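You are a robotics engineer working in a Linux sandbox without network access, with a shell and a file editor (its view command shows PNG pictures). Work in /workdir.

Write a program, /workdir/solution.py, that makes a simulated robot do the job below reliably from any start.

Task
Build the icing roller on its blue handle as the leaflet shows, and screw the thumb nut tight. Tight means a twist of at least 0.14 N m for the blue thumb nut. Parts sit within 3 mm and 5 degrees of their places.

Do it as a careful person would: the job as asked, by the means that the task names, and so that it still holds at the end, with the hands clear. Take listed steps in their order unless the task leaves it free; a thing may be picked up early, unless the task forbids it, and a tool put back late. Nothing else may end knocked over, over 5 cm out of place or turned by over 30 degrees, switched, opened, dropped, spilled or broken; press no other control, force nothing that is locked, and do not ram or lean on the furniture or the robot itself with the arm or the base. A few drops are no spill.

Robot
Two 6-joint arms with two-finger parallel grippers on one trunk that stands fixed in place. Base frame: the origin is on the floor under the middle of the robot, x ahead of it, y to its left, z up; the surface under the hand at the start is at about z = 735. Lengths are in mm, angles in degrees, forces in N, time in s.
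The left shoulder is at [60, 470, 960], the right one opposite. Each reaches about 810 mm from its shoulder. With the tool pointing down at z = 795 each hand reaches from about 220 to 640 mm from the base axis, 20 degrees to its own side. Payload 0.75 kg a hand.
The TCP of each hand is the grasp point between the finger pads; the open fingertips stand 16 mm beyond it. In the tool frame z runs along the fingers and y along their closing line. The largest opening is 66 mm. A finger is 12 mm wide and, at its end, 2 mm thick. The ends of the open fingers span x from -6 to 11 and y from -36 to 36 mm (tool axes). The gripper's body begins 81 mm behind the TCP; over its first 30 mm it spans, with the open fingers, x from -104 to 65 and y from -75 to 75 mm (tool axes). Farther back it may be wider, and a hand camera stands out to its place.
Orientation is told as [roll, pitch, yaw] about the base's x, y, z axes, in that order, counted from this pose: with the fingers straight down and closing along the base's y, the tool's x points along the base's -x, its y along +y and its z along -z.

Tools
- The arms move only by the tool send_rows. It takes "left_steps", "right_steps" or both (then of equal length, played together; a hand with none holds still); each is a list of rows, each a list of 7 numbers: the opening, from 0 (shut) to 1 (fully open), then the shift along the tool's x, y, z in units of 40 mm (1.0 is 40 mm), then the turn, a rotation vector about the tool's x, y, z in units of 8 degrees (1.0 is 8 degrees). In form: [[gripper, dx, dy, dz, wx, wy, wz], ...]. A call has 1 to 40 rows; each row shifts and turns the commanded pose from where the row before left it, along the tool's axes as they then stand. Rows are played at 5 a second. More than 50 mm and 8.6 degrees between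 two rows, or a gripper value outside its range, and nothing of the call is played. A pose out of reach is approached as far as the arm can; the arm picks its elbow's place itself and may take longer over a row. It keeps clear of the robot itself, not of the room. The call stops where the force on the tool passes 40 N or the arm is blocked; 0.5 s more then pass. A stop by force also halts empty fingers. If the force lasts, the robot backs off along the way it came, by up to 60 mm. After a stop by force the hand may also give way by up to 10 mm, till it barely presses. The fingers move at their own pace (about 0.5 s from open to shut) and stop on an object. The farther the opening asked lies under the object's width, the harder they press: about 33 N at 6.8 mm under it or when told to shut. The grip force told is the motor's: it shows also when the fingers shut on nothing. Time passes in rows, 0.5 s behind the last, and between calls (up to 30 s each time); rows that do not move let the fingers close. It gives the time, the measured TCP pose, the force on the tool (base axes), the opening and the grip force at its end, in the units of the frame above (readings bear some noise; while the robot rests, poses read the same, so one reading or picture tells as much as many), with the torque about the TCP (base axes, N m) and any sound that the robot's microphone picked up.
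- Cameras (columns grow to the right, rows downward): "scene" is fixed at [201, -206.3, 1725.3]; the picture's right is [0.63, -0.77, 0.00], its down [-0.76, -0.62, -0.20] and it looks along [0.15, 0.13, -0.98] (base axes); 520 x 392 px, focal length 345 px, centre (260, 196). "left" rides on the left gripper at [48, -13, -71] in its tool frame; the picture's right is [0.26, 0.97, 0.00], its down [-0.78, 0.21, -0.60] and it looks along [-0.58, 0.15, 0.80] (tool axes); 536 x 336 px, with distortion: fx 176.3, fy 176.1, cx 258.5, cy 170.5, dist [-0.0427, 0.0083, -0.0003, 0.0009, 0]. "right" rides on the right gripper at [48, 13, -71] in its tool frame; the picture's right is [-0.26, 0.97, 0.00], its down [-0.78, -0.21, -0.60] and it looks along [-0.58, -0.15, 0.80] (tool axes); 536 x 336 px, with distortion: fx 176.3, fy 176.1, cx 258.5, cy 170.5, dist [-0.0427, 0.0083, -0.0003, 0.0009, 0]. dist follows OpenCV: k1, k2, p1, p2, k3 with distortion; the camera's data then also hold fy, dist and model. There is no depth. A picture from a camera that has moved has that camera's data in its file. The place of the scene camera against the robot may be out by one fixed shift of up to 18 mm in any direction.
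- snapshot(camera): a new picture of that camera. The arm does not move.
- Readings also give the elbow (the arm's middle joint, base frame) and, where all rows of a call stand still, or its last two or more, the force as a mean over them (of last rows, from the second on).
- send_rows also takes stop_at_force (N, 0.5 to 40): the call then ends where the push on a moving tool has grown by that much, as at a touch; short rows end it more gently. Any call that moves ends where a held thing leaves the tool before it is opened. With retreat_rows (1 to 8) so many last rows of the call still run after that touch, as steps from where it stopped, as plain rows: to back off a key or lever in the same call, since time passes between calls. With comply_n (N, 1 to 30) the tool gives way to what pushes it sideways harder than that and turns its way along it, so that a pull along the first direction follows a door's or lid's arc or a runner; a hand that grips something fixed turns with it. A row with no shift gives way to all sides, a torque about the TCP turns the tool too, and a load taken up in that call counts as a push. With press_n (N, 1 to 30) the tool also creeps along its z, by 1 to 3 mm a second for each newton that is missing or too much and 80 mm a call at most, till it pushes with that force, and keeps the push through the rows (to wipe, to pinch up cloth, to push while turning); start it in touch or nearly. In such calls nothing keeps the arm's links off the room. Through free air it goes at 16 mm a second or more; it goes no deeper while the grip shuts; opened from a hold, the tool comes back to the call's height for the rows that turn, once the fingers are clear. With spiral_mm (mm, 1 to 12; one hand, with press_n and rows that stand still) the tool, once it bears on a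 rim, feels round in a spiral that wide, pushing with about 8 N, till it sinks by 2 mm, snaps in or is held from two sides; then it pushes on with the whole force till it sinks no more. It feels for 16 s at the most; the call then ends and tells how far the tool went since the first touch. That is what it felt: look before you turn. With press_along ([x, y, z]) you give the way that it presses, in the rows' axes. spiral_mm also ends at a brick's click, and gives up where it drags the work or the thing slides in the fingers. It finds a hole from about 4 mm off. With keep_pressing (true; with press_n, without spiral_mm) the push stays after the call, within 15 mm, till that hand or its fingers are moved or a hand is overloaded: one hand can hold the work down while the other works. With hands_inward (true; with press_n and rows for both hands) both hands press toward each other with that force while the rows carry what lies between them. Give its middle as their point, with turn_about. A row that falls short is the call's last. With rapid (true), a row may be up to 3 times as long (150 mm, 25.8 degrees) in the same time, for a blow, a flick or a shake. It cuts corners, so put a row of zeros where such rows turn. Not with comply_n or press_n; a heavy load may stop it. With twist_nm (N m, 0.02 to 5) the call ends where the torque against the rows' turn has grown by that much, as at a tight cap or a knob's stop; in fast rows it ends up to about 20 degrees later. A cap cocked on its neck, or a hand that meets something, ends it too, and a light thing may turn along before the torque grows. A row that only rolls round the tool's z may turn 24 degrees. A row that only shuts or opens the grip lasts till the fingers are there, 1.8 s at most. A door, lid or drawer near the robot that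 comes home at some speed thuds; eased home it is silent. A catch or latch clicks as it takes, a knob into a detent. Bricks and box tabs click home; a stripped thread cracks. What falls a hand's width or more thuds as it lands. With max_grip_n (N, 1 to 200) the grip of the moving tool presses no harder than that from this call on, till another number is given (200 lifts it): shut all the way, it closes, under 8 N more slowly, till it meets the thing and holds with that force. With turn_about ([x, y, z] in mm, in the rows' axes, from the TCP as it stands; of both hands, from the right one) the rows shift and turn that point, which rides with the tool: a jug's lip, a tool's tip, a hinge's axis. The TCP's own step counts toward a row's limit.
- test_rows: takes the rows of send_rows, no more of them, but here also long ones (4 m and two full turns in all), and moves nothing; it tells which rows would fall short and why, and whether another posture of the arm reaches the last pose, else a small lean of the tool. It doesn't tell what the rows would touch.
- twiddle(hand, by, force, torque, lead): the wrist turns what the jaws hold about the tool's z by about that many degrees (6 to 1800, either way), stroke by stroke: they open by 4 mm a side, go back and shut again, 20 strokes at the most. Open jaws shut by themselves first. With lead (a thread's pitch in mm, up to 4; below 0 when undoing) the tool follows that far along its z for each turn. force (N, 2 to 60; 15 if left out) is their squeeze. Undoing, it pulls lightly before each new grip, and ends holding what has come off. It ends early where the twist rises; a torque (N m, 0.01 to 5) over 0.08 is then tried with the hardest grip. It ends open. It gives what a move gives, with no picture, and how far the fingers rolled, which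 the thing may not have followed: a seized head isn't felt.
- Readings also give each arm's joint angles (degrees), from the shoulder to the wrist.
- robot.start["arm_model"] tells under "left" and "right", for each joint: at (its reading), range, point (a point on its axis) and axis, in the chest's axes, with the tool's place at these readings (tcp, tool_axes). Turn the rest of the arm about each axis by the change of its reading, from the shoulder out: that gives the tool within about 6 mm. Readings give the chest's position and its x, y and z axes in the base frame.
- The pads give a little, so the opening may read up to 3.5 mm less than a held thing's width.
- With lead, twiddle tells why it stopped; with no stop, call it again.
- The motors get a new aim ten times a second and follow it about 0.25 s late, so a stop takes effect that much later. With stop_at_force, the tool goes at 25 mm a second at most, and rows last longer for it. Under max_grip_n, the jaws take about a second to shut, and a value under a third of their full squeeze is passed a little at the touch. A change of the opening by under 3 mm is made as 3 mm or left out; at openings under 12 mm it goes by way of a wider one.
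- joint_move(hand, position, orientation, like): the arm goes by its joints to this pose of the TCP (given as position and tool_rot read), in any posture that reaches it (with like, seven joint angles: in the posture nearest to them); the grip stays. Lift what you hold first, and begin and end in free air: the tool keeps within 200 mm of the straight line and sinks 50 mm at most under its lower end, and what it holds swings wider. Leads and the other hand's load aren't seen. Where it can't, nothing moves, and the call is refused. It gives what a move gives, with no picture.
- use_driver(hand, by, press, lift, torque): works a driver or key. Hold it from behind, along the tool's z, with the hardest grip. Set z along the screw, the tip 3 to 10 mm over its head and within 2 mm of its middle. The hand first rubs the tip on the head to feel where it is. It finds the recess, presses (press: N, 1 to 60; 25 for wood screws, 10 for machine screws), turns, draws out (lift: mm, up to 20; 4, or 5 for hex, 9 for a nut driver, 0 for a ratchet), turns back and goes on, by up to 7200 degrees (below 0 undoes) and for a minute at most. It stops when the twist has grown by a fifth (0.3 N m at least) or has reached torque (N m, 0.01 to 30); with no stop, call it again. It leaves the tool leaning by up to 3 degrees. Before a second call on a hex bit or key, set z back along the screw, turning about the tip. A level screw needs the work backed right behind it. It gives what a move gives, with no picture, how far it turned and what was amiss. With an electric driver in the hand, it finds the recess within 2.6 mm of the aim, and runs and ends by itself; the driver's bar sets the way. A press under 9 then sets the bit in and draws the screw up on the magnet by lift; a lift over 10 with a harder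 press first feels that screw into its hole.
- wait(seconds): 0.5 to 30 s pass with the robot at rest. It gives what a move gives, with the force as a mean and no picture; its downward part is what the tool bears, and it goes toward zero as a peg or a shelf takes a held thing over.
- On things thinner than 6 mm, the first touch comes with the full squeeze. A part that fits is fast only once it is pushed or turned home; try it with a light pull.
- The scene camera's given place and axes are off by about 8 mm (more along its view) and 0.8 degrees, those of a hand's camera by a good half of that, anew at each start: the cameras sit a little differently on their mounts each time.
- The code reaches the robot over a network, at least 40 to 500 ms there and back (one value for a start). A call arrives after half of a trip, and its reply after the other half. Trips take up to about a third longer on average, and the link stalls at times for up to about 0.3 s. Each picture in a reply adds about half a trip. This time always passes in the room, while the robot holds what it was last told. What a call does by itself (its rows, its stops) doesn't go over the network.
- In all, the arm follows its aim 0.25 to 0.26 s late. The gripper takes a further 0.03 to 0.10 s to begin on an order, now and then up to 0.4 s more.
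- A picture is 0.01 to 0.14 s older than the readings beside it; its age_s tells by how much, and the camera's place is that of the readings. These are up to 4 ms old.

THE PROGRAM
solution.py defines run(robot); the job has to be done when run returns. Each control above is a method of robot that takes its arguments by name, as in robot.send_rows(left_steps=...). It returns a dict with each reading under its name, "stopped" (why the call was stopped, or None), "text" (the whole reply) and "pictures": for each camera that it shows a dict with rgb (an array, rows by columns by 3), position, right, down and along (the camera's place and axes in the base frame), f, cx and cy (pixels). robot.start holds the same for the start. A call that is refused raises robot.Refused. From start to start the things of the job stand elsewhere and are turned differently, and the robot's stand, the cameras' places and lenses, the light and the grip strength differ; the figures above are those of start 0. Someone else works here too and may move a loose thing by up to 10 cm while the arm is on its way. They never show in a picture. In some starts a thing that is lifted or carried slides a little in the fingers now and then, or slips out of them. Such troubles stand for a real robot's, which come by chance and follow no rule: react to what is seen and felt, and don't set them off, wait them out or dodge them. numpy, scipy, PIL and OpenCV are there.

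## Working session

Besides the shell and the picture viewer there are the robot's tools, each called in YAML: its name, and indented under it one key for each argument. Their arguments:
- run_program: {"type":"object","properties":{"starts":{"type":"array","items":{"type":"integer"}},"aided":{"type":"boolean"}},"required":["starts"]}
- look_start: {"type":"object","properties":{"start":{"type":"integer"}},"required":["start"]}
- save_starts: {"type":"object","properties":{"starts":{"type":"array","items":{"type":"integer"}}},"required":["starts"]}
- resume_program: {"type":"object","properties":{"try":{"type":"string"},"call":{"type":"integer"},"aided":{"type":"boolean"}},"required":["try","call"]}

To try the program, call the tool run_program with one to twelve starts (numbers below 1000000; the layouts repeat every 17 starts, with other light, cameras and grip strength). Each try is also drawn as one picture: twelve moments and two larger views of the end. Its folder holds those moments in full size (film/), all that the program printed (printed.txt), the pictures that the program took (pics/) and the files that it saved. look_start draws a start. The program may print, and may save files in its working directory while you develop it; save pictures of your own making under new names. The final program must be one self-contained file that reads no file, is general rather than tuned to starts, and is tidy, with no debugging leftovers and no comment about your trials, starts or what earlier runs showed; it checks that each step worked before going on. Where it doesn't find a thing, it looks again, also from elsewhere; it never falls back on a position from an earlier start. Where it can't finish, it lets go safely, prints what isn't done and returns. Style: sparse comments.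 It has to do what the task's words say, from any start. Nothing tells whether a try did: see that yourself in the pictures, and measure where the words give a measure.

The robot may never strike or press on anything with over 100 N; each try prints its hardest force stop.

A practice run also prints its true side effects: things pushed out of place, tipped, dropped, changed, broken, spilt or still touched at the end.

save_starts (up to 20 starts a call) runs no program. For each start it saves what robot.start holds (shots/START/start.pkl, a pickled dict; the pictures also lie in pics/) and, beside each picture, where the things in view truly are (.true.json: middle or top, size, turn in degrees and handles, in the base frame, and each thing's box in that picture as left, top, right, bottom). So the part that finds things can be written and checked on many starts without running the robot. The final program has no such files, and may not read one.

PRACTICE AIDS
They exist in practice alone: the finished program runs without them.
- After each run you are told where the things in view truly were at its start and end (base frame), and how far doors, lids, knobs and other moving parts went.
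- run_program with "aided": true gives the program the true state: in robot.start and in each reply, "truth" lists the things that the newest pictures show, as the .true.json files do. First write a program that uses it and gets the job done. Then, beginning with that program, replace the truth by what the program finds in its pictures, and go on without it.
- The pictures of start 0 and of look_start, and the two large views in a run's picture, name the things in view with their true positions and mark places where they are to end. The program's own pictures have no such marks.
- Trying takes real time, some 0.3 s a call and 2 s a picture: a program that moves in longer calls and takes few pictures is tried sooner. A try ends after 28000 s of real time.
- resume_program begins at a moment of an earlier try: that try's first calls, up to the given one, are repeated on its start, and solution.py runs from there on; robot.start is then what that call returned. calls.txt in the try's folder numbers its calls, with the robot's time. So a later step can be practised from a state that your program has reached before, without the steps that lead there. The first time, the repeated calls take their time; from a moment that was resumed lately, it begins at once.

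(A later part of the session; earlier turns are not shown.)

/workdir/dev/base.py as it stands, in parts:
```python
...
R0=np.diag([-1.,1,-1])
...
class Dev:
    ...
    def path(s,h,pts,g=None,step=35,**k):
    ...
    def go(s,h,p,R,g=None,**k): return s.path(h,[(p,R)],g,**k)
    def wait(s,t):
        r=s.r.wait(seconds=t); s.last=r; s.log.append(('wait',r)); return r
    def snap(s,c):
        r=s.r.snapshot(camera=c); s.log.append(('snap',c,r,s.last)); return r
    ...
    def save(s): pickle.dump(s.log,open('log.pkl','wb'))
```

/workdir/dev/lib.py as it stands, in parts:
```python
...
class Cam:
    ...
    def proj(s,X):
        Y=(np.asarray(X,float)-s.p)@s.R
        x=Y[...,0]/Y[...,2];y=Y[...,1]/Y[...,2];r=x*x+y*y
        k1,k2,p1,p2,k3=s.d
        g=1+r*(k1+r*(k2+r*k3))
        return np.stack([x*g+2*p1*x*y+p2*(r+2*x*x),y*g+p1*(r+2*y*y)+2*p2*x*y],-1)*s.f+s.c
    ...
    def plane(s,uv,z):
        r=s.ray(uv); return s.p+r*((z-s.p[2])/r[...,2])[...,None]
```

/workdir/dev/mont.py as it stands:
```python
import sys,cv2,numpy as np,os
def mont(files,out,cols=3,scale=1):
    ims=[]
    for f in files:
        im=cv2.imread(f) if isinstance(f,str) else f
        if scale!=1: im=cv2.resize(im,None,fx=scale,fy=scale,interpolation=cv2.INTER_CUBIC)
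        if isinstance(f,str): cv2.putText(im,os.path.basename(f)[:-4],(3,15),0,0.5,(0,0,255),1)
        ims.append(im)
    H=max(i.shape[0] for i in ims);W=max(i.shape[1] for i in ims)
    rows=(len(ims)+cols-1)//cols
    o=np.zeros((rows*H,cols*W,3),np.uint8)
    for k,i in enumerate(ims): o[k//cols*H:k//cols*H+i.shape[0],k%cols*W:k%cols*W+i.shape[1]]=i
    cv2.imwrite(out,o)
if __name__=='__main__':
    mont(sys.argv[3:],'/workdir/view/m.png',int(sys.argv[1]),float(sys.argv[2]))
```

```bash
cd /workdir; head -44 runs/005_start0/printed.txt
```

```text
arrive t 1.3 err [-0.2 -4.4  1.6] F [-14.1, -10.9, -4.7] [35.9, 12.4, 0.0, 85.0, -0.1, 82.9, 35.7]
wait t 2.7 err [ 0.  -3.2  1.5] F [-11.8, -9.7, -4.1] [36.0, 12.5, 0.0, 84.9, 0.0, 82.8, 35.7]
wait t 4.1 err [ 0.3 -2.9  1.7] F [-10.6, -8.7, -2.9] [36.0, 12.6, 0.0, 84.8, 0.0, 82.8, 35.7]
wait t 5.4 err [ 0.5 -2.4  1.8] F [-9.4, -6.8, -2.0] [36.0, 12.6, 0.0, 84.7, 0.0, 82.7, 35.7]
wait t 6.8 err [ 0.6 -2.2  1.9] F [-8.2, -6.7, -2.7] [36.1, 12.6, 0.0, 84.7, 0.0, 82.7, 35.7]
wait t 8.1 err [ 0.8 -1.9  2. ] F [-7.3, -6.6, -0.9] [36.1, 12.6, 0.0, 84.6, 0.0, 82.7, 35.7]
step 0 2 moved [ 0.3  0.1 -0.4] err [-0.9 -1.8  1.6]
step 0 2 moved [1.3 1.1 0. ] err [-1.6 -0.7  1.6]
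step 0 2 moved [ 1.9  0.1 -0.2] err [-1.7 -0.6  1.4]
step 0 2 moved [ 1.4  0.4 -0.6] err [-2.3 -0.2  0.8]
step 0 -2 moved [0.2 0.  0.2] err [-0.1 -0.2  1. ]
step 0 -2 moved [0.1 0.  0. ] err [ 2.  -0.2  1. ]
step 0 -2 moved [-0.9 -0.3 -1.7] err [ 3.1 -0.5 -0.7]
step 0 -2 moved [-2.3 -0.2 -1.9] err [ 2.8 -0.7 -2.6]
step 0 -2 moved [-2.4  0.3 -2.8] err [ 2.4 -0.4 -5.4]
step 0 -2 moved [-1.2 -0.3 -1.4] err [ 3.2 -0.7 -6.8]
step 0 2 moved [-0.6  0.3 -0.5] err [ 0.6 -0.4 -7.3]
step 0 2 moved [0.  0.  0.1] err [-1.4 -0.4 -7.2]
step 1 2 moved [0.2 0.1 0.3] err [-1.2 -2.3 -6.9]
step 1 2 moved [1.1 2.  2.7] err [-0.1 -2.3 -4.2]
step 1 2 moved [-0.1  1.9  1.6] err [-0.2 -2.4 -2.6]
step 1 2 moved [-0.2  2.3  2. ] err [-0.4 -2.1 -0.6]
step 1 -2 moved [0.2 0.2 0.3] err [-0.2  0.1 -0.3]
step 1 -2 moved [ 0.5 -0.7  0.3] err [0.3 1.4 0. ]
step 1 -2 moved [ 0.  -0.8 -0.4] err [ 0.3  2.6 -0.4]
step 1 -2 moved [ 0.1 -2.3 -1.8] err [ 0.4  2.3 -2.2]
step 1 -2 moved [-0.2 -2.5 -2.6] err [ 0.2  1.8 -4.8]
step 1 -2 moved [ 1.4 -2.   0.1] err [ 1.6  1.8 -4.7]
step 1 2 moved [-0.1 -0.2 -0.1] err [ 1.5 -0.4 -4.8]
step 1 2 moved [-0.4  0.6  0.1] err [ 1.1 -1.8 -4.7]
step 2 2 moved [-0.7  0.5  0.4] err [ 0.4 -1.3 -6.3]
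step 2 2 moved [-0.2 -0.1  0.9] err [ 0.2 -1.4 -7.4]
step 2 2 moved [-0.4 -0.2  1.5] err [-0.2 -1.6 -7.9]
step 2 2 moved [-0.3 -0.1  1.4] err [-0.5 -1.7 -8.5]
step 2 -2 moved [0.1 0.2 0.4] err [-0.4 -1.5 -6.1]
step 2 -2 moved [0.8 0.6 0.1] err [ 0.4 -0.9 -4. ]
step 2 -2 moved [1.1 0.8 0.1] err [ 1.5 -0.1 -1.9]
step 2 -2 moved [ 0.8  0.5 -0.5] err [ 2.3  0.4 -0.4]
step 2 -2 moved [-1.1 -0.6 -3.5] err [ 1.2 -0.2 -1.9]
step 2 -2 moved [-0.2  0.2 -1.3] err [ 1.   0.  -1.2]
step 2 2 moved [-0.1 -0.1 -0.1] err [ 0.9 -0.1 -3.3]
step 2 2 moved [-0.6 -0.6 -0.1] err [ 0.3 -0.7 -5.4]
plain t 48.3 err [ 1.4  1.3 -9.1] F [15.6, 11.1, 4.0] [36.4, 14.3, 0.0, 84.4, 0.0, 82.7, 36.2]
   wait t 50.2 err [ 0.9  0.1 -9.2] F [14.5, 10.9, 3.3] [36.3, 14.2, 0.0, 84.6, 0.0, 82.6, 36.1]
```

```bash
cd /workdir; cat dev/base.py - > solution.py <<'EOF'
def run(robot):
    d=Dev(robot)
    T=robot.start['truth']
    rs=np.random.RandomState(int(robot.start['right_position'][0]*10))
    H=np.array([440,-150.])
    for t in T:
        if t['name']=='roller handle': H=np.array(t['centre'][:2])
    for h,sg in (('right',-1),('left',1)):
        o='left' if h=='right' else 'right'
        d.go(o,[300,-sg*480,1080],[0,0,0])
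        d.go(h,[330,sg*200,1040],[0,0,0])
        for g in (0.7,0.4,0.,1.):
            d.go(h,[330,sg*200,1040],[0,0,0],g=g); d.wait(0.5); d.snap(h)
        n=0
        while n<(26 if h=='right' else 14):
            p=np.array([rs.uniform(230,H[0]+30),rs.uniform(-380,-30) if h=='right' else rs.uniform(-20,150),rs.uniform(810,1040)])
            if np.hypot(*(p[:2]-H))<150 and p[2]<990: continue
            if p[0]>H[0]-30 and p[2]<990: continue
            az=np.degrees(np.arctan2(p[1]-sg*470,p[0]-60))
            R=Rot.from_euler('z',az,degrees=True).as_matrix()@Rot.from_euler('xy',[rs.uniform(-15,15),rs.uniform(-15,10)],degrees=True).as_matrix()@Rot.from_euler('z',rs.uniform(-80,80)-az*.5,degrees=True).as_matrix()@R0
            w=p-200*R[:,2]
            if np.linalg.norm(w-[60,sg*470,960])>585: continue
            c=d.cmd[h]; up=np.r_[c[0][:2],max(1010,c[0][2])]
            d.path(h,[(up,c[1]),(np.r_[p[:2],max(1010,p[2])],R),(p,R),(p,R),(p,R)]); d.snap(h); n+=1
        c=d.cmd[h]; d.go(h,np.r_[c[0][:2],1040],c[1])
    d.go('right',[300,-480,1080],[0,0,0])
    d.go('left',[300,300,1100],[0,0,0])
    d.go('left',[300,200,1100],[0,0,-90])
    d.go('left',[300,150,1120],[0,-50,-90])
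    for yaw in (0,45,90,135,-45,-90):
        d.go('right',[320,-130,1030],[0,0,yaw]); d.snap('left'); d.snap('scene')
    d.save()
EOF
```

```text
(no output)
```

run_program:
  starts: [0,3,24,29]
  aided: true

```text
start 0: the program ran to its end; ended at 250 s after 132 calls; force stops 0; side effects: none; picture: runs/006_start0/film.png
truly, at the start (base frame, mm): white guide ring middle [562.0, -77.0, 743.0], turned -29.0 degrees; pink pearl ring middle [332.0, -242.0, 743.0], turned -49.0 degrees; black spacer middle [340.0, -383.0, 743.0], turned 58.0 degrees; teal zigzag ring middle [439.0, -303.0, 743.0], turned 49.0 degrees; black spacer middle [570.0, 122.0, 743.0], turned -139.0 degrees; purple wave ring middle [376.0, 8.0, 743.0], turned -108.0 degrees; white guide ring middle [468.0, 41.0, 743.0], turned 110.0 degrees; blue thumb nut middle [347.0, -127.0, 743.0], turned -16.0 degrees; nozzle cover middle [370.0, 207.0, 751.0], turned -90.0 degrees; roller handle middle [440.0, -150.0, 842.0], turned -90.0 degrees; nozzle cover middle [435.0, 207.0, 751.0], turned -90.0 degrees; orange ribbed ring middle [520.0, -270.0, 743.0], turned -90.0 degrees; nozzle cover middle [500.0, 207.0, 751.0], turned -90.0 degrees; teal screw ring middle [350.0, 273.0, 743.0], turned -90.0 degrees; yellow screw ring middle [420.0, 273.0, 743.0], turned -90.0 degrees; piping nozzle middle [370.0, 340.0, 752.0], turned -90.0 degrees
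truly, at the end (base frame, mm): white guide ring middle [562.0, -77.0, 743.0], turned -29.0 degrees; pink pearl ring middle [332.0, -242.0, 743.0], turned -49.0 degrees; black spacer middle [340.0, -383.0, 743.0], turned 58.0 degrees; teal zigzag ring middle [439.0, -303.0, 743.0], turned 49.0 degrees; black spacer middle [570.0, 122.0, 743.0], turned -139.0 degrees; purple wave ring middle [376.0, 8.0, 743.0], turned -108.0 degrees; white guide ring middle [468.0, 41.0, 743.0], turned 110.0 degrees; blue thumb nut middle [347.0, -127.0, 743.0], turned -16.0 degrees; roller handle middle [440.0, -150.0, 842.0], turned -90.0 degrees; orange ribbed ring middle [520.0, -270.0, 743.0], turned -90.0 degrees; nozzle cover middle [370.0, 207.0, 751.0], turned -90.0 degrees; nozzle cover middle [435.0, 207.0, 751.0], turned -90.0 degrees; teal screw ring middle [350.0, 273.0, 743.0], turned -90.0 degrees; yellow screw ring middle [420.0, 273.0, 743.0], turned -90.0 degrees; piping nozzle middle [370.0, 340.0, 752.0], turned -90.0 degrees; nozzle cover middle [500.0, 207.0, 751.0], turned -90.0 degrees

start 3: the program ran to its end; ended at 266 s after 132 calls; force stops 0; side effects: none; picture: runs/006_start3/film.png
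truly, at the start (base frame, mm): white guide ring middle [403.0, -339.0, 743.0], turned -22.0 degrees; pink pearl ring middle [594.0, -63.0, 743.0], turned -46.0 degrees; black spacer middle [530.0, -56.0, 743.0], turned 47.0 degrees; teal zigzag ring middle [552.0, -203.0, 743.0], turned 120.0 degrees; black spacer middle [260.0, 53.0, 743.0], turned 18.0 degrees; purple wave ring middle [446.0, 16.0, 743.0], turned -78.0 degrees; white guide ring middle [297.0, -79.0, 743.0], turned -134.0 degrees; blue thumb nut middle [384.0, -38.0, 743.0], turned 29.0 degrees; roller handle middle [440.0, -150.0, 842.0], turned -90.0 degrees; nozzle cover middle [370.0, 207.0, 751.0], turned -90.0 degrees; nozzle cover middle [435.0, 207.0, 751.0], turned -90.0 degrees; nozzle cover middle [500.0, 207.0, 751.0], turned -90.0 degrees; teal screw ring middle [350.0, 273.0, 743.0], turned -90.0 degrees; yellow screw ring middle [420.0, 273.0, 743.0], turned -90.0 degrees; orange ribbed ring middle [520.0, -270.0, 743.0], turned -90.0 degrees; pink screw ring middle [490.0, 273.0, 743.0], turned -90.0 degrees
truly, at the end (base frame, mm): white guide ring middle [403.0, -339.0, 743.0], turned -22.0 degrees; pink pearl ring middle [594.0, -63.0, 743.0], turned -46.0 degrees; black spacer middle [530.0, -56.0, 743.0], turned 47.0 degrees; teal zigzag ring middle [552.0, -203.0, 743.0], turned 120.0 degrees; black spacer middle [260.0, 53.0, 743.0], turned 18.0 degrees; purple wave ring middle [446.0, 16.0, 743.0], turned -78.0 degrees; white guide ring middle [297.0, -79.0, 743.0], turned -134.0 degrees; blue thumb nut middle [384.0, -38.0, 743.0], turned 29.0 degrees; roller handle middle [440.0, -150.0, 842.0], turned -90.0 degrees; orange ribbed ring middle [520.0, -270.0, 743.0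], turned -90.0 degrees; nozzle cover middle [435.0, 207.0, 751.0], turned -90.0 degrees; teal screw ring middle [350.0, 273.0, 743.0], turned -90.0 degrees; yellow screw ring middle [420.0, 273.0, 743.0], turned -90.0 degrees; piping nozzle middle [370.0, 340.0, 752.0], turned -90.0 degrees; nozzle cover middle [500.0, 207.0, 751.0], turned -90.0 degrees

start 24: the program ran to its end; ended at 218 s after 132 calls; force stops 0; side effects: none; picture: runs/006_start24/film.png
truly, at the start (base frame, mm): white guide ring middle [432.0, -62.0, 743.0], turned -69.0 degrees; pink pearl ring middle [495.0, 114.0, 743.0], turned -147.0 degrees; black spacer middle [346.0, 23.0, 743.0], turned 129.0 degrees; teal zigzag ring middle [563.0, -157.0, 743.0], turned 131.0 degrees; black spacer middle [314.0, 84.0, 743.0], turned 177.0 degrees; purple wave ring middle [548.0, 34.0, 743.0], turned -63.0 degrees; white guide ring middle [273.0, -155.0, 743.0], turned 5.0 degrees; blue thumb nut middle [362.0, -222.0, 743.0], turned -148.0 degrees; roller handle middle [440.0, -150.0, 842.0], turned -90.0 degrees; nozzle cover middle [370.0, 207.0, 751.0], turned -90.0 degrees; nozzle cover middle [435.0, 207.0, 751.0], turned -90.0 degrees; teal screw ring middle [350.0, 273.0, 743.0], turned -90.0 degrees; nozzle cover middle [500.0, 207.0, 751.0], turned -90.0 degrees; yellow screw ring middle [420.0, 273.0, 743.0], turned -90.0 degrees; orange ribbed ring middle [520.0, -270.0, 743.0], turned -90.0 degrees; pink screw ring middle [490.0, 273.0, 743.0], turned -90.0 degrees
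truly, at the end (base frame, mm): white guide ring middle [432.0, -62.0, 743.0], turned -69.0 degrees; pink pearl ring middle [495.0, 114.0, 743.0], turned -147.0 degrees; black spacer middle [346.0, 23.0, 743.0], turned 129.0 degrees; teal zigzag ring middle [563.0, -157.0, 743.0], turned 131.0 degrees; black spacer middle [314.0, 84.0, 743.0], turned 177.0 degrees; purple wave ring middle [548.0, 34.0, 743.0], turned -63.0 degrees; white guide ring middle [273.0, -155.0, 743.0], turned 5.0 degrees; blue thumb nut middle [362.0, -222.0, 743.0], turned -148.0 degrees; roller handle middle [440.0, -150.0, 842.0], turned -90.0 degrees; nozzle cover middle [370.0, 207.0, 751.0], turned -90.0 degrees; orange ribbed ring middle [520.0, -270.0, 743.0], turned -90.0 degrees; nozzle cover middle [435.0, 207.0, 751.0], turned -90.0 degrees; teal screw ring middle [350.0, 273.0, 743.0], turned -90.0 degrees; yellow screw ring middle [420.0, 273.0, 743.0], turned -90.0 degrees; piping nozzle middle [370.0, 340.0, 752.0], turned -90.0 degrees; pink screw ring middle [490.0, 273.0, 743.0], turned -90.0 degrees

start 29: the program ran to its end; ended at 190 s after 132 calls; force stops 0; side effects: none; picture: runs/006_start29/film.png
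truly, at the start (base frame, mm): white guide ring middle [336.0, -402.0, 743.0], turned -141.0 degrees; pink pearl ring middle [229.0, -18.0, 743.0], turned 8.0 degrees; black spacer middle [423.0, -75.0, 743.0], turned 139.0 degrees; teal zigzag ring middle [458.0, -374.0, 743.0], turned -79.0 degrees; black spacer middle [314.0, -143.0, 743.0], turned 26.0 degrees; purple wave ring middle [382.0, -240.0, 743.0], turned 45.0 degrees; white guide ring middle [461.0, 22.0, 743.0], turned 145.0 degrees; blue thumb nut middle [302.0, -17.0, 743.0], turned -29.0 degrees; roller handle middle [390.0, -150.0, 842.0], turned -90.0 degrees; nozzle cover middle [320.0, 207.0, 751.0], turned -90.0 degrees; nozzle cover middle [385.0, 207.0, 751.0], turned -90.0 degrees; nozzle cover middle [450.0, 207.0, 751.0], turned -90.0 degrees; teal screw ring middle [300.0, 273.0, 743.0], turned -90.0 degrees; orange ribbed ring middle [470.0, -270.0, 743.0], turned -90.0 degrees; yellow screw ring middle [370.0, 273.0, 743.0], turned -90.0 degrees; pink screw ring middle [440.0, 273.0, 743.0], turned -90.0 degrees
truly, at the end (base frame, mm): white guide ring middle [336.0, -402.0, 743.0], turned -141.0 degrees; pink pearl ring middle [229.0, -18.0, 743.0], turned 8.0 degrees; black spacer middle [423.0, -75.0, 743.0], turned 139.0 degrees; teal zigzag ring middle [458.0, -374.0, 743.0], turned -79.0 degrees; black spacer middle [314.0, -143.0, 743.0], turned 26.0 degrees; purple wave ring middle [382.0, -240.0, 743.0], turned 45.0 degrees; white guide ring middle [461.0, 22.0, 743.0], turned 145.0 degrees; blue thumb nut middle [302.0, -17.0, 743.0], turned -29.0 degrees; roller handle middle [390.0, -150.0, 842.0], turned -90.0 degrees; orange ribbed ring middle [470.0, -270.0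, 743.0], turned -90.0 degrees; nozzle cover middle [320.0, 207.0, 751.0], turned -90.0 degrees; nozzle cover middle [385.0, 207.0, 751.0], turned -90.0 degrees; teal screw ring middle [300.0, 273.0, 743.0], turned -90.0 degrees; yellow screw ring middle [370.0, 273.0, 743.0], turned -90.0 degrees; piping nozzle middle [320.0, 340.0, 752.0], turned -90.0 degrees; nozzle cover middle [450.0, 207.0, 751.0], turned -90.0 degrees
```

```bash
cd /workdir; cd runs/006_start0/pics; F=$(ls *_left.png | tail -6); S=$(ls *_scene.png | tail -6 | head -3); python3 /workdir/dev/mont.py 3 1 $F $S
```

```text
(no output)
```

View /workdir/view/m.png

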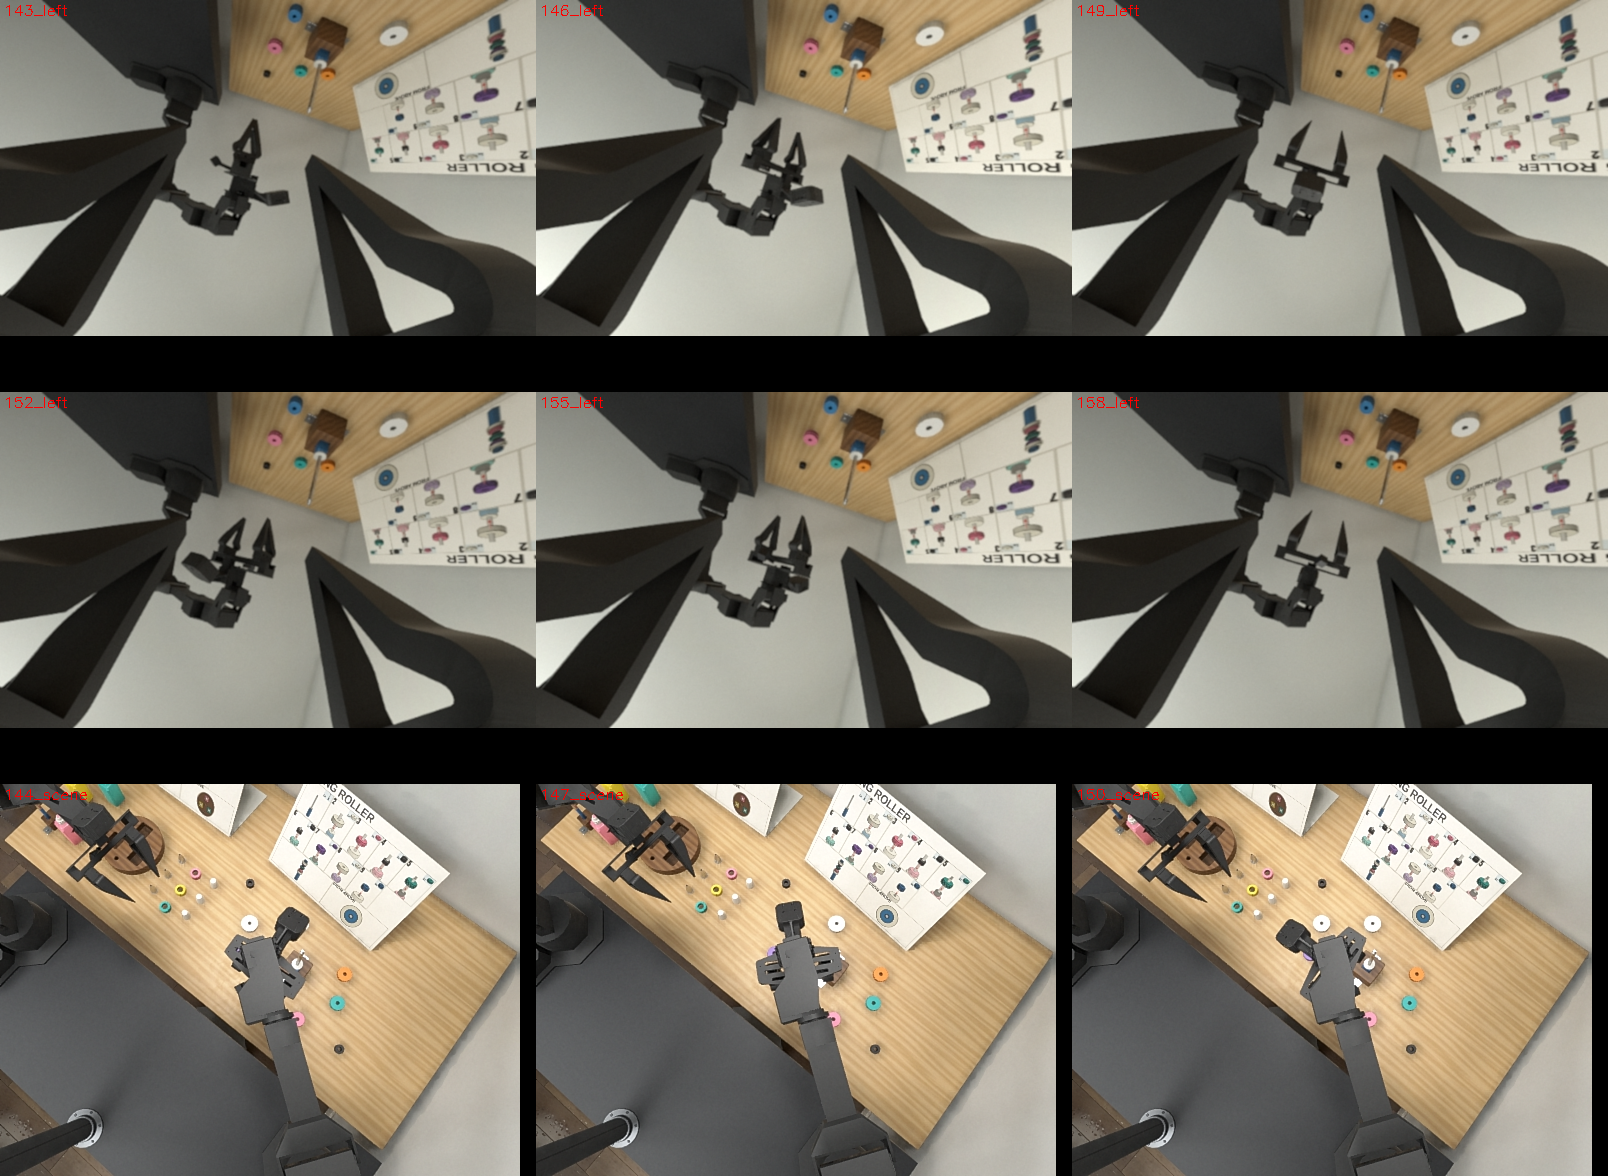

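```bash
cd /workdir
cat > dev/vis.py <<'EOF'
from lib import *
from scipy import ndimage
TABLE=735.
# radius, height, hue angle range (deg), least chroma
KINDS={'white':(25.,16.),'pink':(21.,16.),'black':(12.75,16.),'teal':(21.3,16.),'purple':(21.3,16.),'blue':(15.,17.),'orange':(21.3,16.)}
class View(Cam):
    def prep(s):
        img=s.img=s.rgb.astype(np.float32)
        L=np.log(cv2.GaussianBlur(img,(0,0),0.7)+4)
        a,b,l=L[...,0]-L[...,1],L[...,2]-L[...,1],L[...,1]
        wood=(a>0.02)&(a<0.36)&(b<-0.15)&(b>-0.5)&(a-b>0.3)&(l>4.3)
        if wood.sum()<500: wood=np.ones_like(wood)
        a0,b0=np.median(a[wood]),np.median(b[wood])
        wood=(np.hypot(a-a0,b-b0)<0.09)&(l>np.median(l[wood])-0.6)
        small=cv2.resize(np.dstack([a,b,l,np.ones_like(a)])*wood[...,None],None,fx=.25,fy=.25,interpolation=cv2.INTER_AREA)
        f=cv2.GaussianBlur(small,(0,0),4)+0.03*cv2.GaussianBlur(small,(0,0),16)+1e-4*small.mean((0,1))
        ref=cv2.resize(f[...,:3]/f[...,3:],a.shape[::-1])
        a,b,l=a-ref[...,0],b-ref[...,1],l-ref[...,2]
        s.a,s.b,s.l=a,b,l
        m=np.hypot(a,b); h=np.degrees(np.arctan2(b,a))%360
        s.wood=(m<0.13)&(l>-0.6)
        grey=(m>0.15)&(m<0.47)&(h>100)&(h<145)
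        s.masks={'white':grey&(l>-0.25),
          'black':(l<-0.5)&(m<0.5)&(a<0.05)&(b>0.05),
          'pink':(m>0.27)&(h>28)&(h<70)&(l>-1.3),
          'purple':(m>0.4)&(h>=70)&(h<105)&(l>-1.7),
          'blue':(m>0.47)&(h>115)&(h<152)&(l>-1.5),
          'teal':(m>0.5)&(h>=152)&(h<185)&(l>-1.5),
          'orange':(m>0.28)&(h>285)&(h<335)&(l>-0.9)}
        return s
    def sample(s,img,uv):
        uv=np.asarray(uv,np.float32)
        return cv2.remap(img,uv[...,0],uv[...,1],cv2.INTER_LINEAR,borderMode=cv2.BORDER_REPLICATE)
    def inside(s,uv,m=1):
        return (uv[...,0]>m)&(uv[...,1]>m)&(uv[...,0]<s.rgb.shape[1]-1-m)&(uv[...,1]<s.rgb.shape[0]-1-m)
PHI=np.linspace(0,2*np.pi,48,endpoint=False)
RING=np.c_[np.cos(PHI),np.sin(PHI),0*PHI]
def outline(v,c,r,h):
    P=c+r*RING
    near=((v.p-P)*RING).sum(1)>0
    return r*RING-np.outer(near,[0,0,h])
def fit_ring(v,kind,c):
    r,h=KINDS[kind]; c=np.array(c,float)
    mask=v.masks[kind].astype(np.float32); wood=v.wood.astype(np.float32)
    for reach in (5,3.5,3):
        off=outline(v,c,r,h)
        uv=v.proj(c+off)
        t=v.proj(c+off+np.cross([0,0,1],RING))-uv
        n=np.c_[t[:,1],-t[:,0]]; n/=np.linalg.norm(n,axis=1)[:,None]
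        n*=np.sign((n*(v.proj(c+off+RING)-uv)).sum(1))[:,None]
        size=np.sqrt(cv2.contourArea(uv.astype(np.float32))/np.pi)
        w=min(reach*max(1,size/25),0.75*size+(reach>4))
        ts=np.linspace(-w,w,21)
        pts=uv[:,None]+ts[None,:,None]*n[:,None]
        prof=v.sample(v.img,pts)
        ci,co=prof[:,:3].mean(1),prof[:,-3:].mean(1)
        if kind!='black':
            d=np.cross(np.cross(co,ci),co) if kind!='white' else np.cross(np.cross(co,ci),co)
            d/=np.linalg.norm(d,axis=1)[:,None]+1e-6
        else: d=ci-co
        q=((prof-co[:,None])*d[:,None]).sum(2)/(((ci-co)*d).sum(1)[:,None]+1e-6)
        e=-w+2*w/20*(np.clip(q,-.2,1.2).sum(1)-.5)
        ok=(v.sample(mask,pts[:,:5]).max(1)>.5)&(v.sample(wood,pts[:,-3:]).max(1)>.5)&v.inside(pts[:,0])&v.inside(pts[:,-1])&(np.abs(e)<w)
        if ok.sum()<14: return None
        tgt=uv+e[:,None]*n
        ray=(c-v.p)
        def res(x): return ((v.proj(x+off[ok])-tgt[ok])*n[ok]).sum(1)
        sol=least_squares(lambda x:np.r_[res(x),(x-c)@ray/(ray@ray)*2],c,loss='soft_l1',f_scale=.5)
        c=sol.x; rr=res(c)
        if np.linalg.norm(c-v.p)<40: return None
    return dict(kind=kind,c=c,n=int((np.abs(rr)<max(.8,.04*size)).sum()),rms=float(np.median(np.abs(rr))),size=size,uv=v.proj(c),ratio=(v.p[2]-c[2])/(v.p[2]-TABLE-h))
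def find_rings(v):
    out=[]
    for kind,m in v.masks.items():
        r,h=KINDS[kind]
        m=m.astype(np.uint8)
        m=cv2.morphologyEx(m,cv2.MORPH_OPEN,np.ones((2,2),np.uint8))
        for cont in cv2.findContours(m,cv2.RETR_EXTERNAL,cv2.CHAIN_APPROX_NONE)[0]:
            if len(cont)<12: continue
            hull=cv2.convexHull(cont); M=cv2.moments(hull)
            if M['m00']<12: continue
            uv=np.array([M['m10'],M['m01']])/M['m00']+.5
            ray=v.ray(uv)
            if ray[2]>-0.25*np.linalg.norm(ray): continue
            c=v.plane(uv,TABLE+h/2)+[0,0,h/2]
            if not(100<c[0]<800 and abs(c[1])<750): continue
            area=cv2.contourArea(v.proj(c+outline(v,c,r,h)).astype(np.float32))
            k=(M['m00']+len(cont)/2)/area
            if not .45<k<1.9: continue
            c=v.p+(c-[0,0,h/2]-v.p)/np.sqrt(k if k>.75 else 1)+[0,0,h/2]
            f=fit_ring(v,kind,c)
            if f: out.append(f)
    return out
EOF
cat > dev/t4.py <<'EOF'
from vis import *
from mont import mont
import time
ims=[]
for s,idx in ((0,(6,9,14,40)),(3,(7,12,41,44)),(29,(6,8,13,43))):
  L=[e for e in pickle.load(open(f'/workdir/runs/006_start{s}/log.pkl','rb')) if e[0]=='snap']
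  for i in idx:
    e=L[i]; t0=time.time(); v=View(e[2]['pictures'][e[1]]).prep(); F=find_rings(v); dt=time.time()-t0
    im=v.rgb[:,:,::-1].copy()
    for f in F:
        r,h=KINDS[f['kind']]
        cv2.polylines(im,[(v.proj(f['c']+outline(v,f['c'],r,h))*8).astype(np.int32)],True,(0,0,255),1,cv2.LINE_AA,3)
        cv2.putText(im,'%s %d %.2f'%(f['kind'][:2],f['n'],f['ratio']),tuple(int(a) for a in f['uv']+[-20,f['size']+12]),0,.4,(255,0,0),1)
    ims.append(im)
print(dt)
mont(ims,'/workdir/view/m.png',3)
EOF
cd dev; python3 t4.py
```

```text
0.17200684547424316
```

View /workdir/view/m.png

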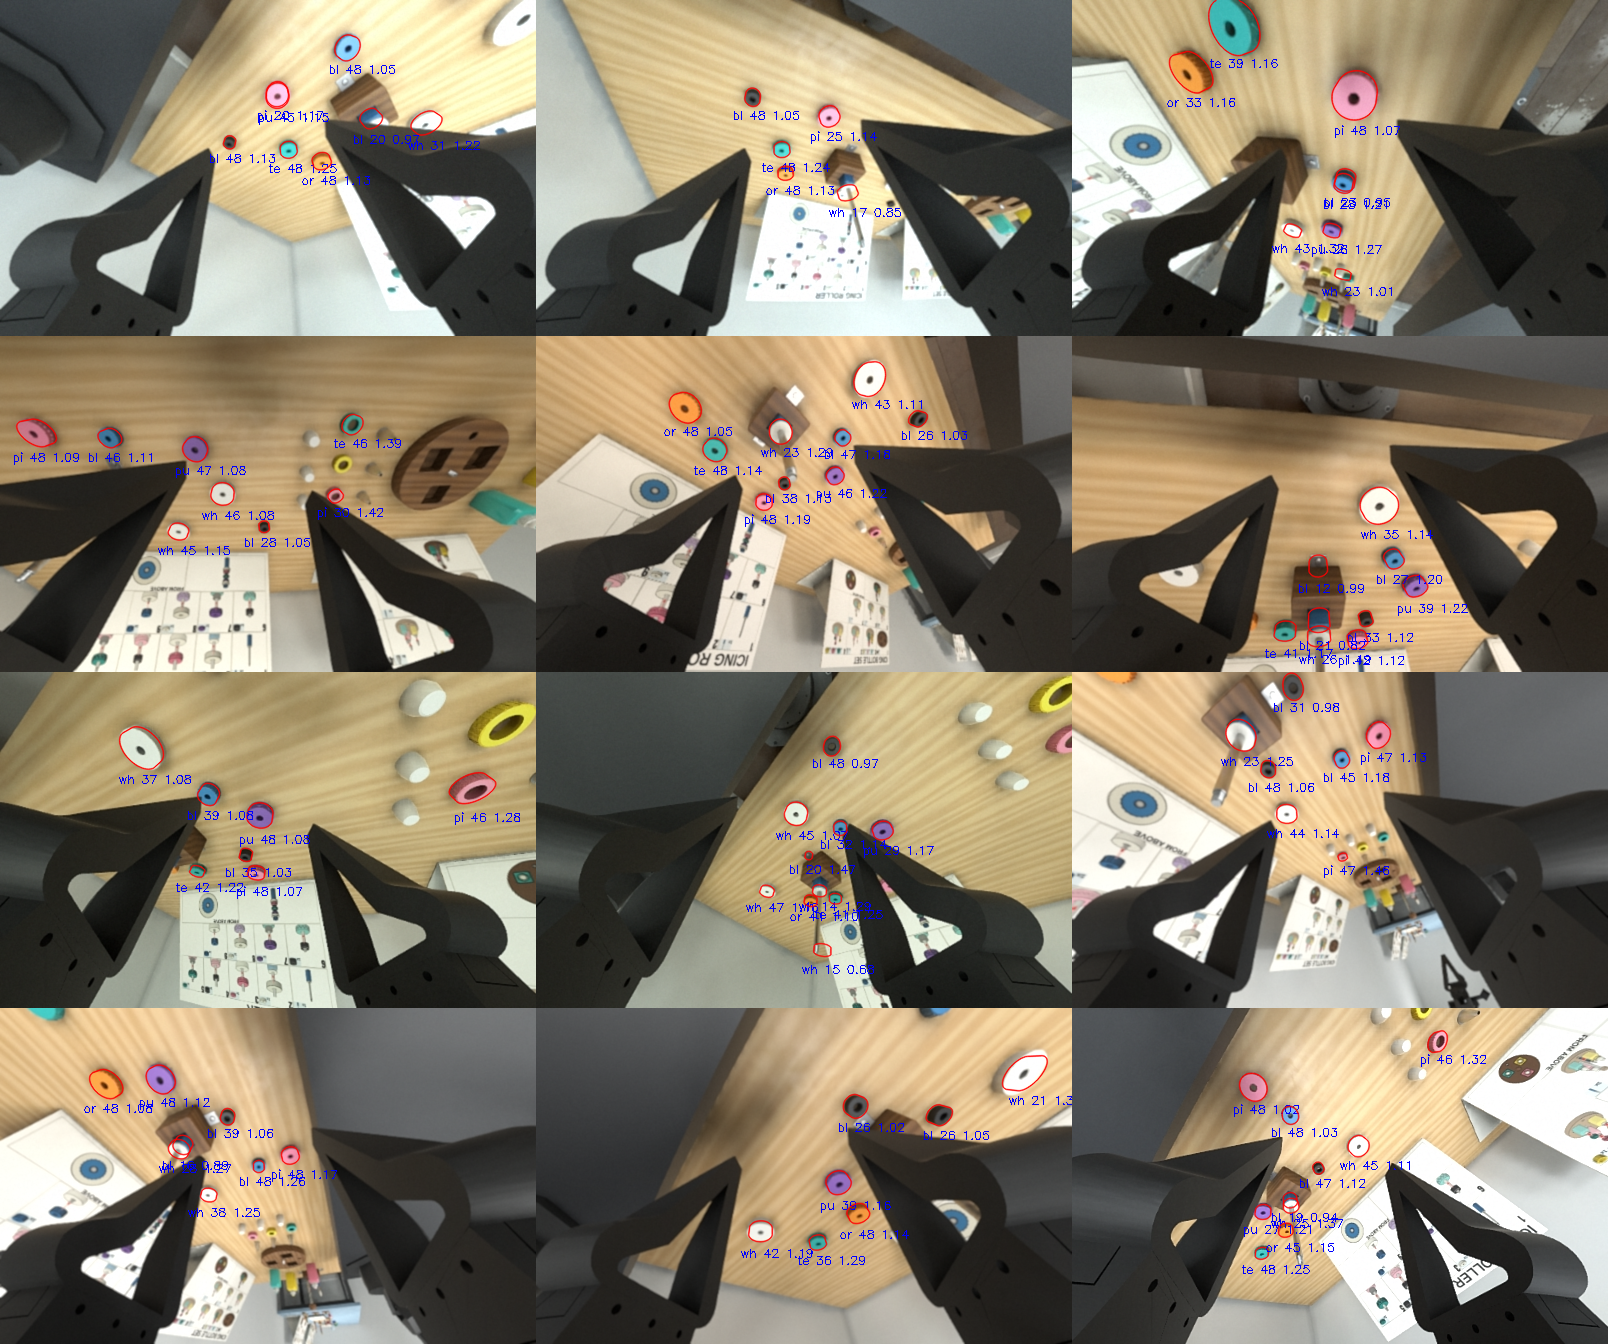

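```bash
cd /workdir/dev; cat > t5.py <<'EOF'
from vis import *
from mont import mont
best={}
for s in (0,3,24,29):
  L=[e for e in pickle.load(open(f'/workdir/runs/006_start{s}/log.pkl','rb')) if e[0]=='snap' and e[1]!='scene']
  for e in L:
    v=View(e[2]['pictures'][e[1]]).prep()
    for f in find_rings(v):
        if f['n']>36 and f['ratio']<1.22:
            u,w=f['uv'];k=int(f['size']*1.7)
            P=cv2.getRectSubPix(v.rgb[:,:,::-1].copy(),(2*k,2*k),(float(u),float(w)))
            best.setdefault(f['kind'],[]).append((f['size'],cv2.resize(P,(225,225),interpolation=cv2.INTER_CUBIC)))
ims=[]
for j in range(4):
  for k in KINDS: ims.append(sorted(best[k],key=lambda a:-a[0])[j][1])
mont(ims,'/workdir/view/m.png',7)
EOF
python3 t5.py
```

```text
(no output)
```

View /workdir/view/m.png

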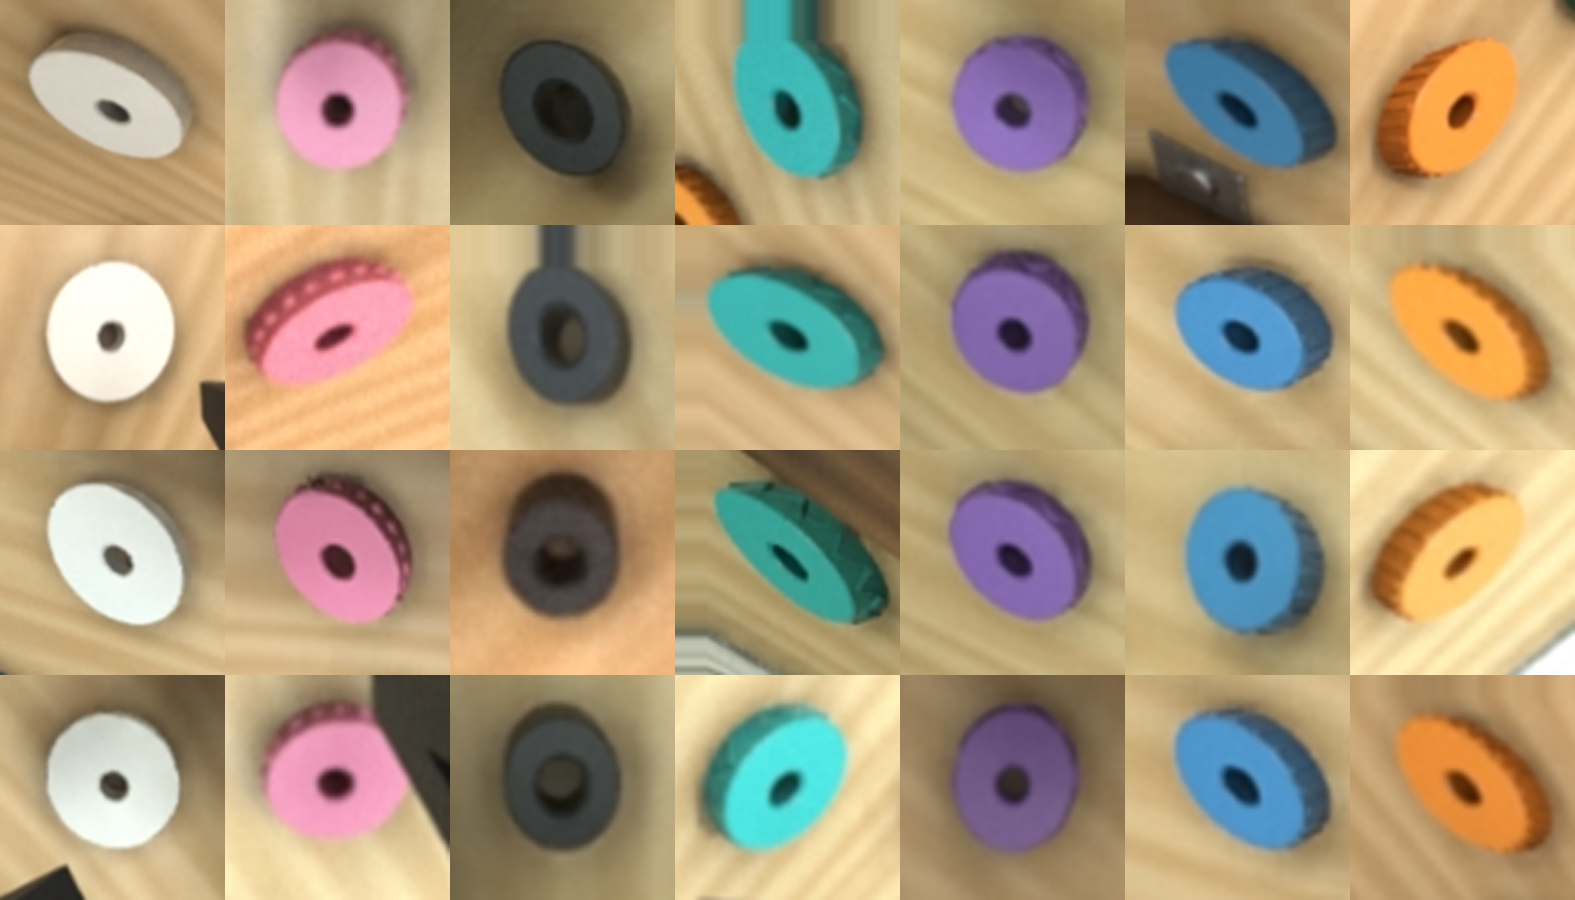

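```bash
cd /workdir/dev; python3 - <<'EOF'
src=open('vis.py').read()
src=src[:src.index('def fit_ring')]
src=src.replace("KINDS={'white':(25.,16.),'pink':(21.,16.),'black':(12.75,16.),'teal':(21.3,16.),'purple':(21.3,16.),'blue':(15.,17.),'orange':(21.3,16.)}",
"KINDS={'white':(25.,16.),'pink':(21.,16.),'black':(12.75,16.),'teal':(21.3,16.),'purple':(21.3,16.),'blue':(15.,17.),'orange':(21.3,16.)}\nSHAPE={'white':(25,25,16,5.3),'pink':(20.3,21,16,5.3),'black':(12.7,12.7,16,5.3),'teal':(20.3,21,16,5.3),'purple':(20.3,21,16,5.3),'blue':(14.7,15,17,4.3),'orange':(20.5,21,16,5.3)}")
src+='''
from scipy.special import expit
def frame(axis):
    e=np.cross([0.,1,0],axis);e/=np.linalg.norm(e)
    return np.c_[e,np.cross(axis,e),axis]
def layers(rays,o,c,axis,shape,blur):
    rt,rs,h,rh=shape
    F=frame(axis); o=(o-c)@F; d=rays@F
    s=d[...,:2]/np.minimum(d[...,2:],-1e-3)
    top=o[:2]-s*o[2]; seg=-s*h
    k=np.clip(-(top*seg).sum(-1)/((seg*seg).sum(-1)+1e-9),0,1)
    near=top+k[...,None]*seg
    def soft(vec,*radii):
        dist=np.hypot(vec[...,0],vec[...,1]); g=1.7/blur/(np.hypot(*np.gradient(dist))+1e-6)
        return [dist]+[expit((r-dist)*g) for r in radii]
    _,face,hole=soft(top,rt,rh); dn,body=soft(near,rs); _,thru=soft(top+seg,rh)
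    body=np.maximum(body,face); thru=thru*hole; bg=1-body; side=body-face; face=face-hole
    u,w=top[...,0]/rt,top[...,1]/rt; dn=dn+1e-6
    return np.stack([face,side,hole-thru,thru,bg,face*u,face*w,side*near[...,0]/dn,side*near[...,1]/dn,bg*np.clip(u,-3,3),bg*np.clip(w,-3,3),bg*np.exp(-np.maximum(dn-rs,0)/5)],-1).reshape(-1,12)
def fit_disc(v,kind,c,shape=None,axis=np.array([0,0,1.]),free=(),hide=None):
    shape=np.array(shape if shape is not None else SHAPE[kind],float); c=np.array(c,float)
    rt,rs,h,rh=shape
    uv=v.proj(c+outline(v,c,rs,h)); size=np.sqrt(cv2.contourArea(uv.astype(np.float32))/np.pi)
    pad=4+size*.2; st=1+int(size/28)
    lo=np.maximum(uv.min(0)-pad,0).astype(int); hi=np.minimum(uv.max(0)+pad+1,v.rgb.shape[1::-1]).astype(int)
    if (hi-lo).min()<6: return None
    sl=np.s_[lo[1]:hi[1]:st,lo[0]:hi[0]:st]
    y,x=np.mgrid[sl]; rays=v.ray(np.dstack([x,y])); I=v.img[sl].reshape(-1,3)
    inner=np.zeros(v.wood.shape,np.uint8); cv2.fillConvexPoly(inner,cv2.convexHull(np.round(uv).astype(np.int32)),1)
    K=lambda n:cv2.getStructuringElement(cv2.MORPH_ELLIPSE,(2*n+1,2*n+1))
    zone=cv2.dilate(inner,K(int(pad)))>0
    foreign=(~v.wood&(cv2.dilate(inner,K(3))==0))
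    if kind!='black': foreign|=v.dark&(cv2.erode(inner,K(int(size*.55)))==0)
    w0=(zone&(cv2.dilate(foreign.astype(np.uint8),K(1))==0))[sl].ravel().astype(float)
    if w0.sum()<40: return None
    dist=np.linalg.norm(c-v.p); unit=dist/v.f[0]
    look=frame((c-v.p)/dist)*[unit,unit,dist/size]
    def model(p):
        sh=shape.copy(); sh[list(free)]+=p[4:]*unit
        return layers(rays,v.p,c+look@p[:3],axis,sh,np.exp(p[3]*.5)/st)
    p=np.zeros(4+len(free)); w=w0; n=len(p)
    prior=np.r_[.02,.02,.1,1,[.05]*len(free)]
    for it in range(14):
        B=model(p); Bw=B*w[:,None]; G=np.linalg.inv(Bw.T@B+1e-2*np.eye(12))
        col=G@(Bw.T@I); r=I-B@col; e=(r*r).sum(1)
        s2=max(np.median(e[w0>0]),12); w=w0/(1+e/(s2*(9 if it>2 else 40)))
        J=[]
        for i in range(n):
            D=((model(p+np.eye(n)[i]*.05)-B)/.05)@col
            J.append(((D-B@(G@(Bw.T@D)))*np.sqrt(w)[:,None]).ravel())
        J=np.array(J); A=J@J.T/s2+np.diag(prior)
        dp=np.linalg.solve(A,J@(r*np.sqrt(w)[:,None]).ravel()/s2-prior*p)
        p+=dp/max(1,np.abs(dp).max()/1.5)
        if it>3 and np.abs(dp).max()<.02: break
    c=c+look@p[:3]; sh=shape.copy(); sh[list(free)]+=p[4:]*unit
    contrast=np.linalg.norm(col[0]-col[4])
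    return dict(kind=kind,c=c,size=size,uv=v.proj(c),ratio=(v.p[2]-c[2])/(v.p[2]-TABLE-h),blur=np.exp(p[3]*.5),shape=sh,col=col[:5],
       miss=np.sqrt((e*w0).sum()/w0.sum())/contrast,seen=(w0*B[:,:4].sum(1)).sum()*st*st/(np.pi*size**2)*((1+p[2]/size)**2),sd=np.sqrt(np.diag(np.linalg.inv(A))),cam=(c-v.p)@v.R)
def find_rings(v,**kw):
    out=[]
    v.dark=(v.l<-1.)&(np.hypot(v.a+.13,v.b-.24)<.2)
    for kind,m in v.masks.items():
        r,h=KINDS[kind]
        m=m.astype(np.uint8)
        m=cv2.morphologyEx(m,cv2.MORPH_OPEN,np.ones((3,3),np.uint8))
        for cont in cv2.findContours(m,cv2.RETR_EXTERNAL,cv2.CHAIN_APPROX_NONE)[0]:
            if len(cont)<12: continue
            hull=cv2.convexHull(cont); M=cv2.moments(hull)
            if M['m00']<12: continue
            uv=np.array([M['m10'],M['m01']])/M['m00']
            ray=v.ray(uv)
            if ray[2]>-0.35*np.linalg.norm(ray): continue
            dz=h/2 if kind!='white' else 2
            c=v.plane(uv,TABLE+h-dz)+[0,0,dz]
            if not(100<c[0]<800 and abs(c[1])<750): continue
            area=cv2.contourArea(v.proj(c+outline(v,c,r,h)).astype(np.float32))
            k=(M['m00']+len(cont)/2)/area
            if not .45<k<1.9: continue
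            c=v.p+(c-[0,0,dz]-v.p)/np.sqrt(k if k>.9 else 1)+[0,0,dz]
            f=fit_disc(v,kind,c)
            if f and f['size']<100: f=fit_disc(v,kind,f['c'],**kw)
            if f: out.append(f)
    return out
'''
open('vis.py','w').write(src)
s=open('t4.py').read().replace("'%s %d %.2f'%(f['kind'][:2],f['n'],f['ratio'])","'%.2f %.2f %.1f'%(f['ratio'],f['miss'],f['seen'])").replace("0,.4,","0,.33,")
open('t4.py','w').write(s)
EOF
OMP_NUM_THREADS=1 python3 t4.py
```

```text
0.4880349636077881
```

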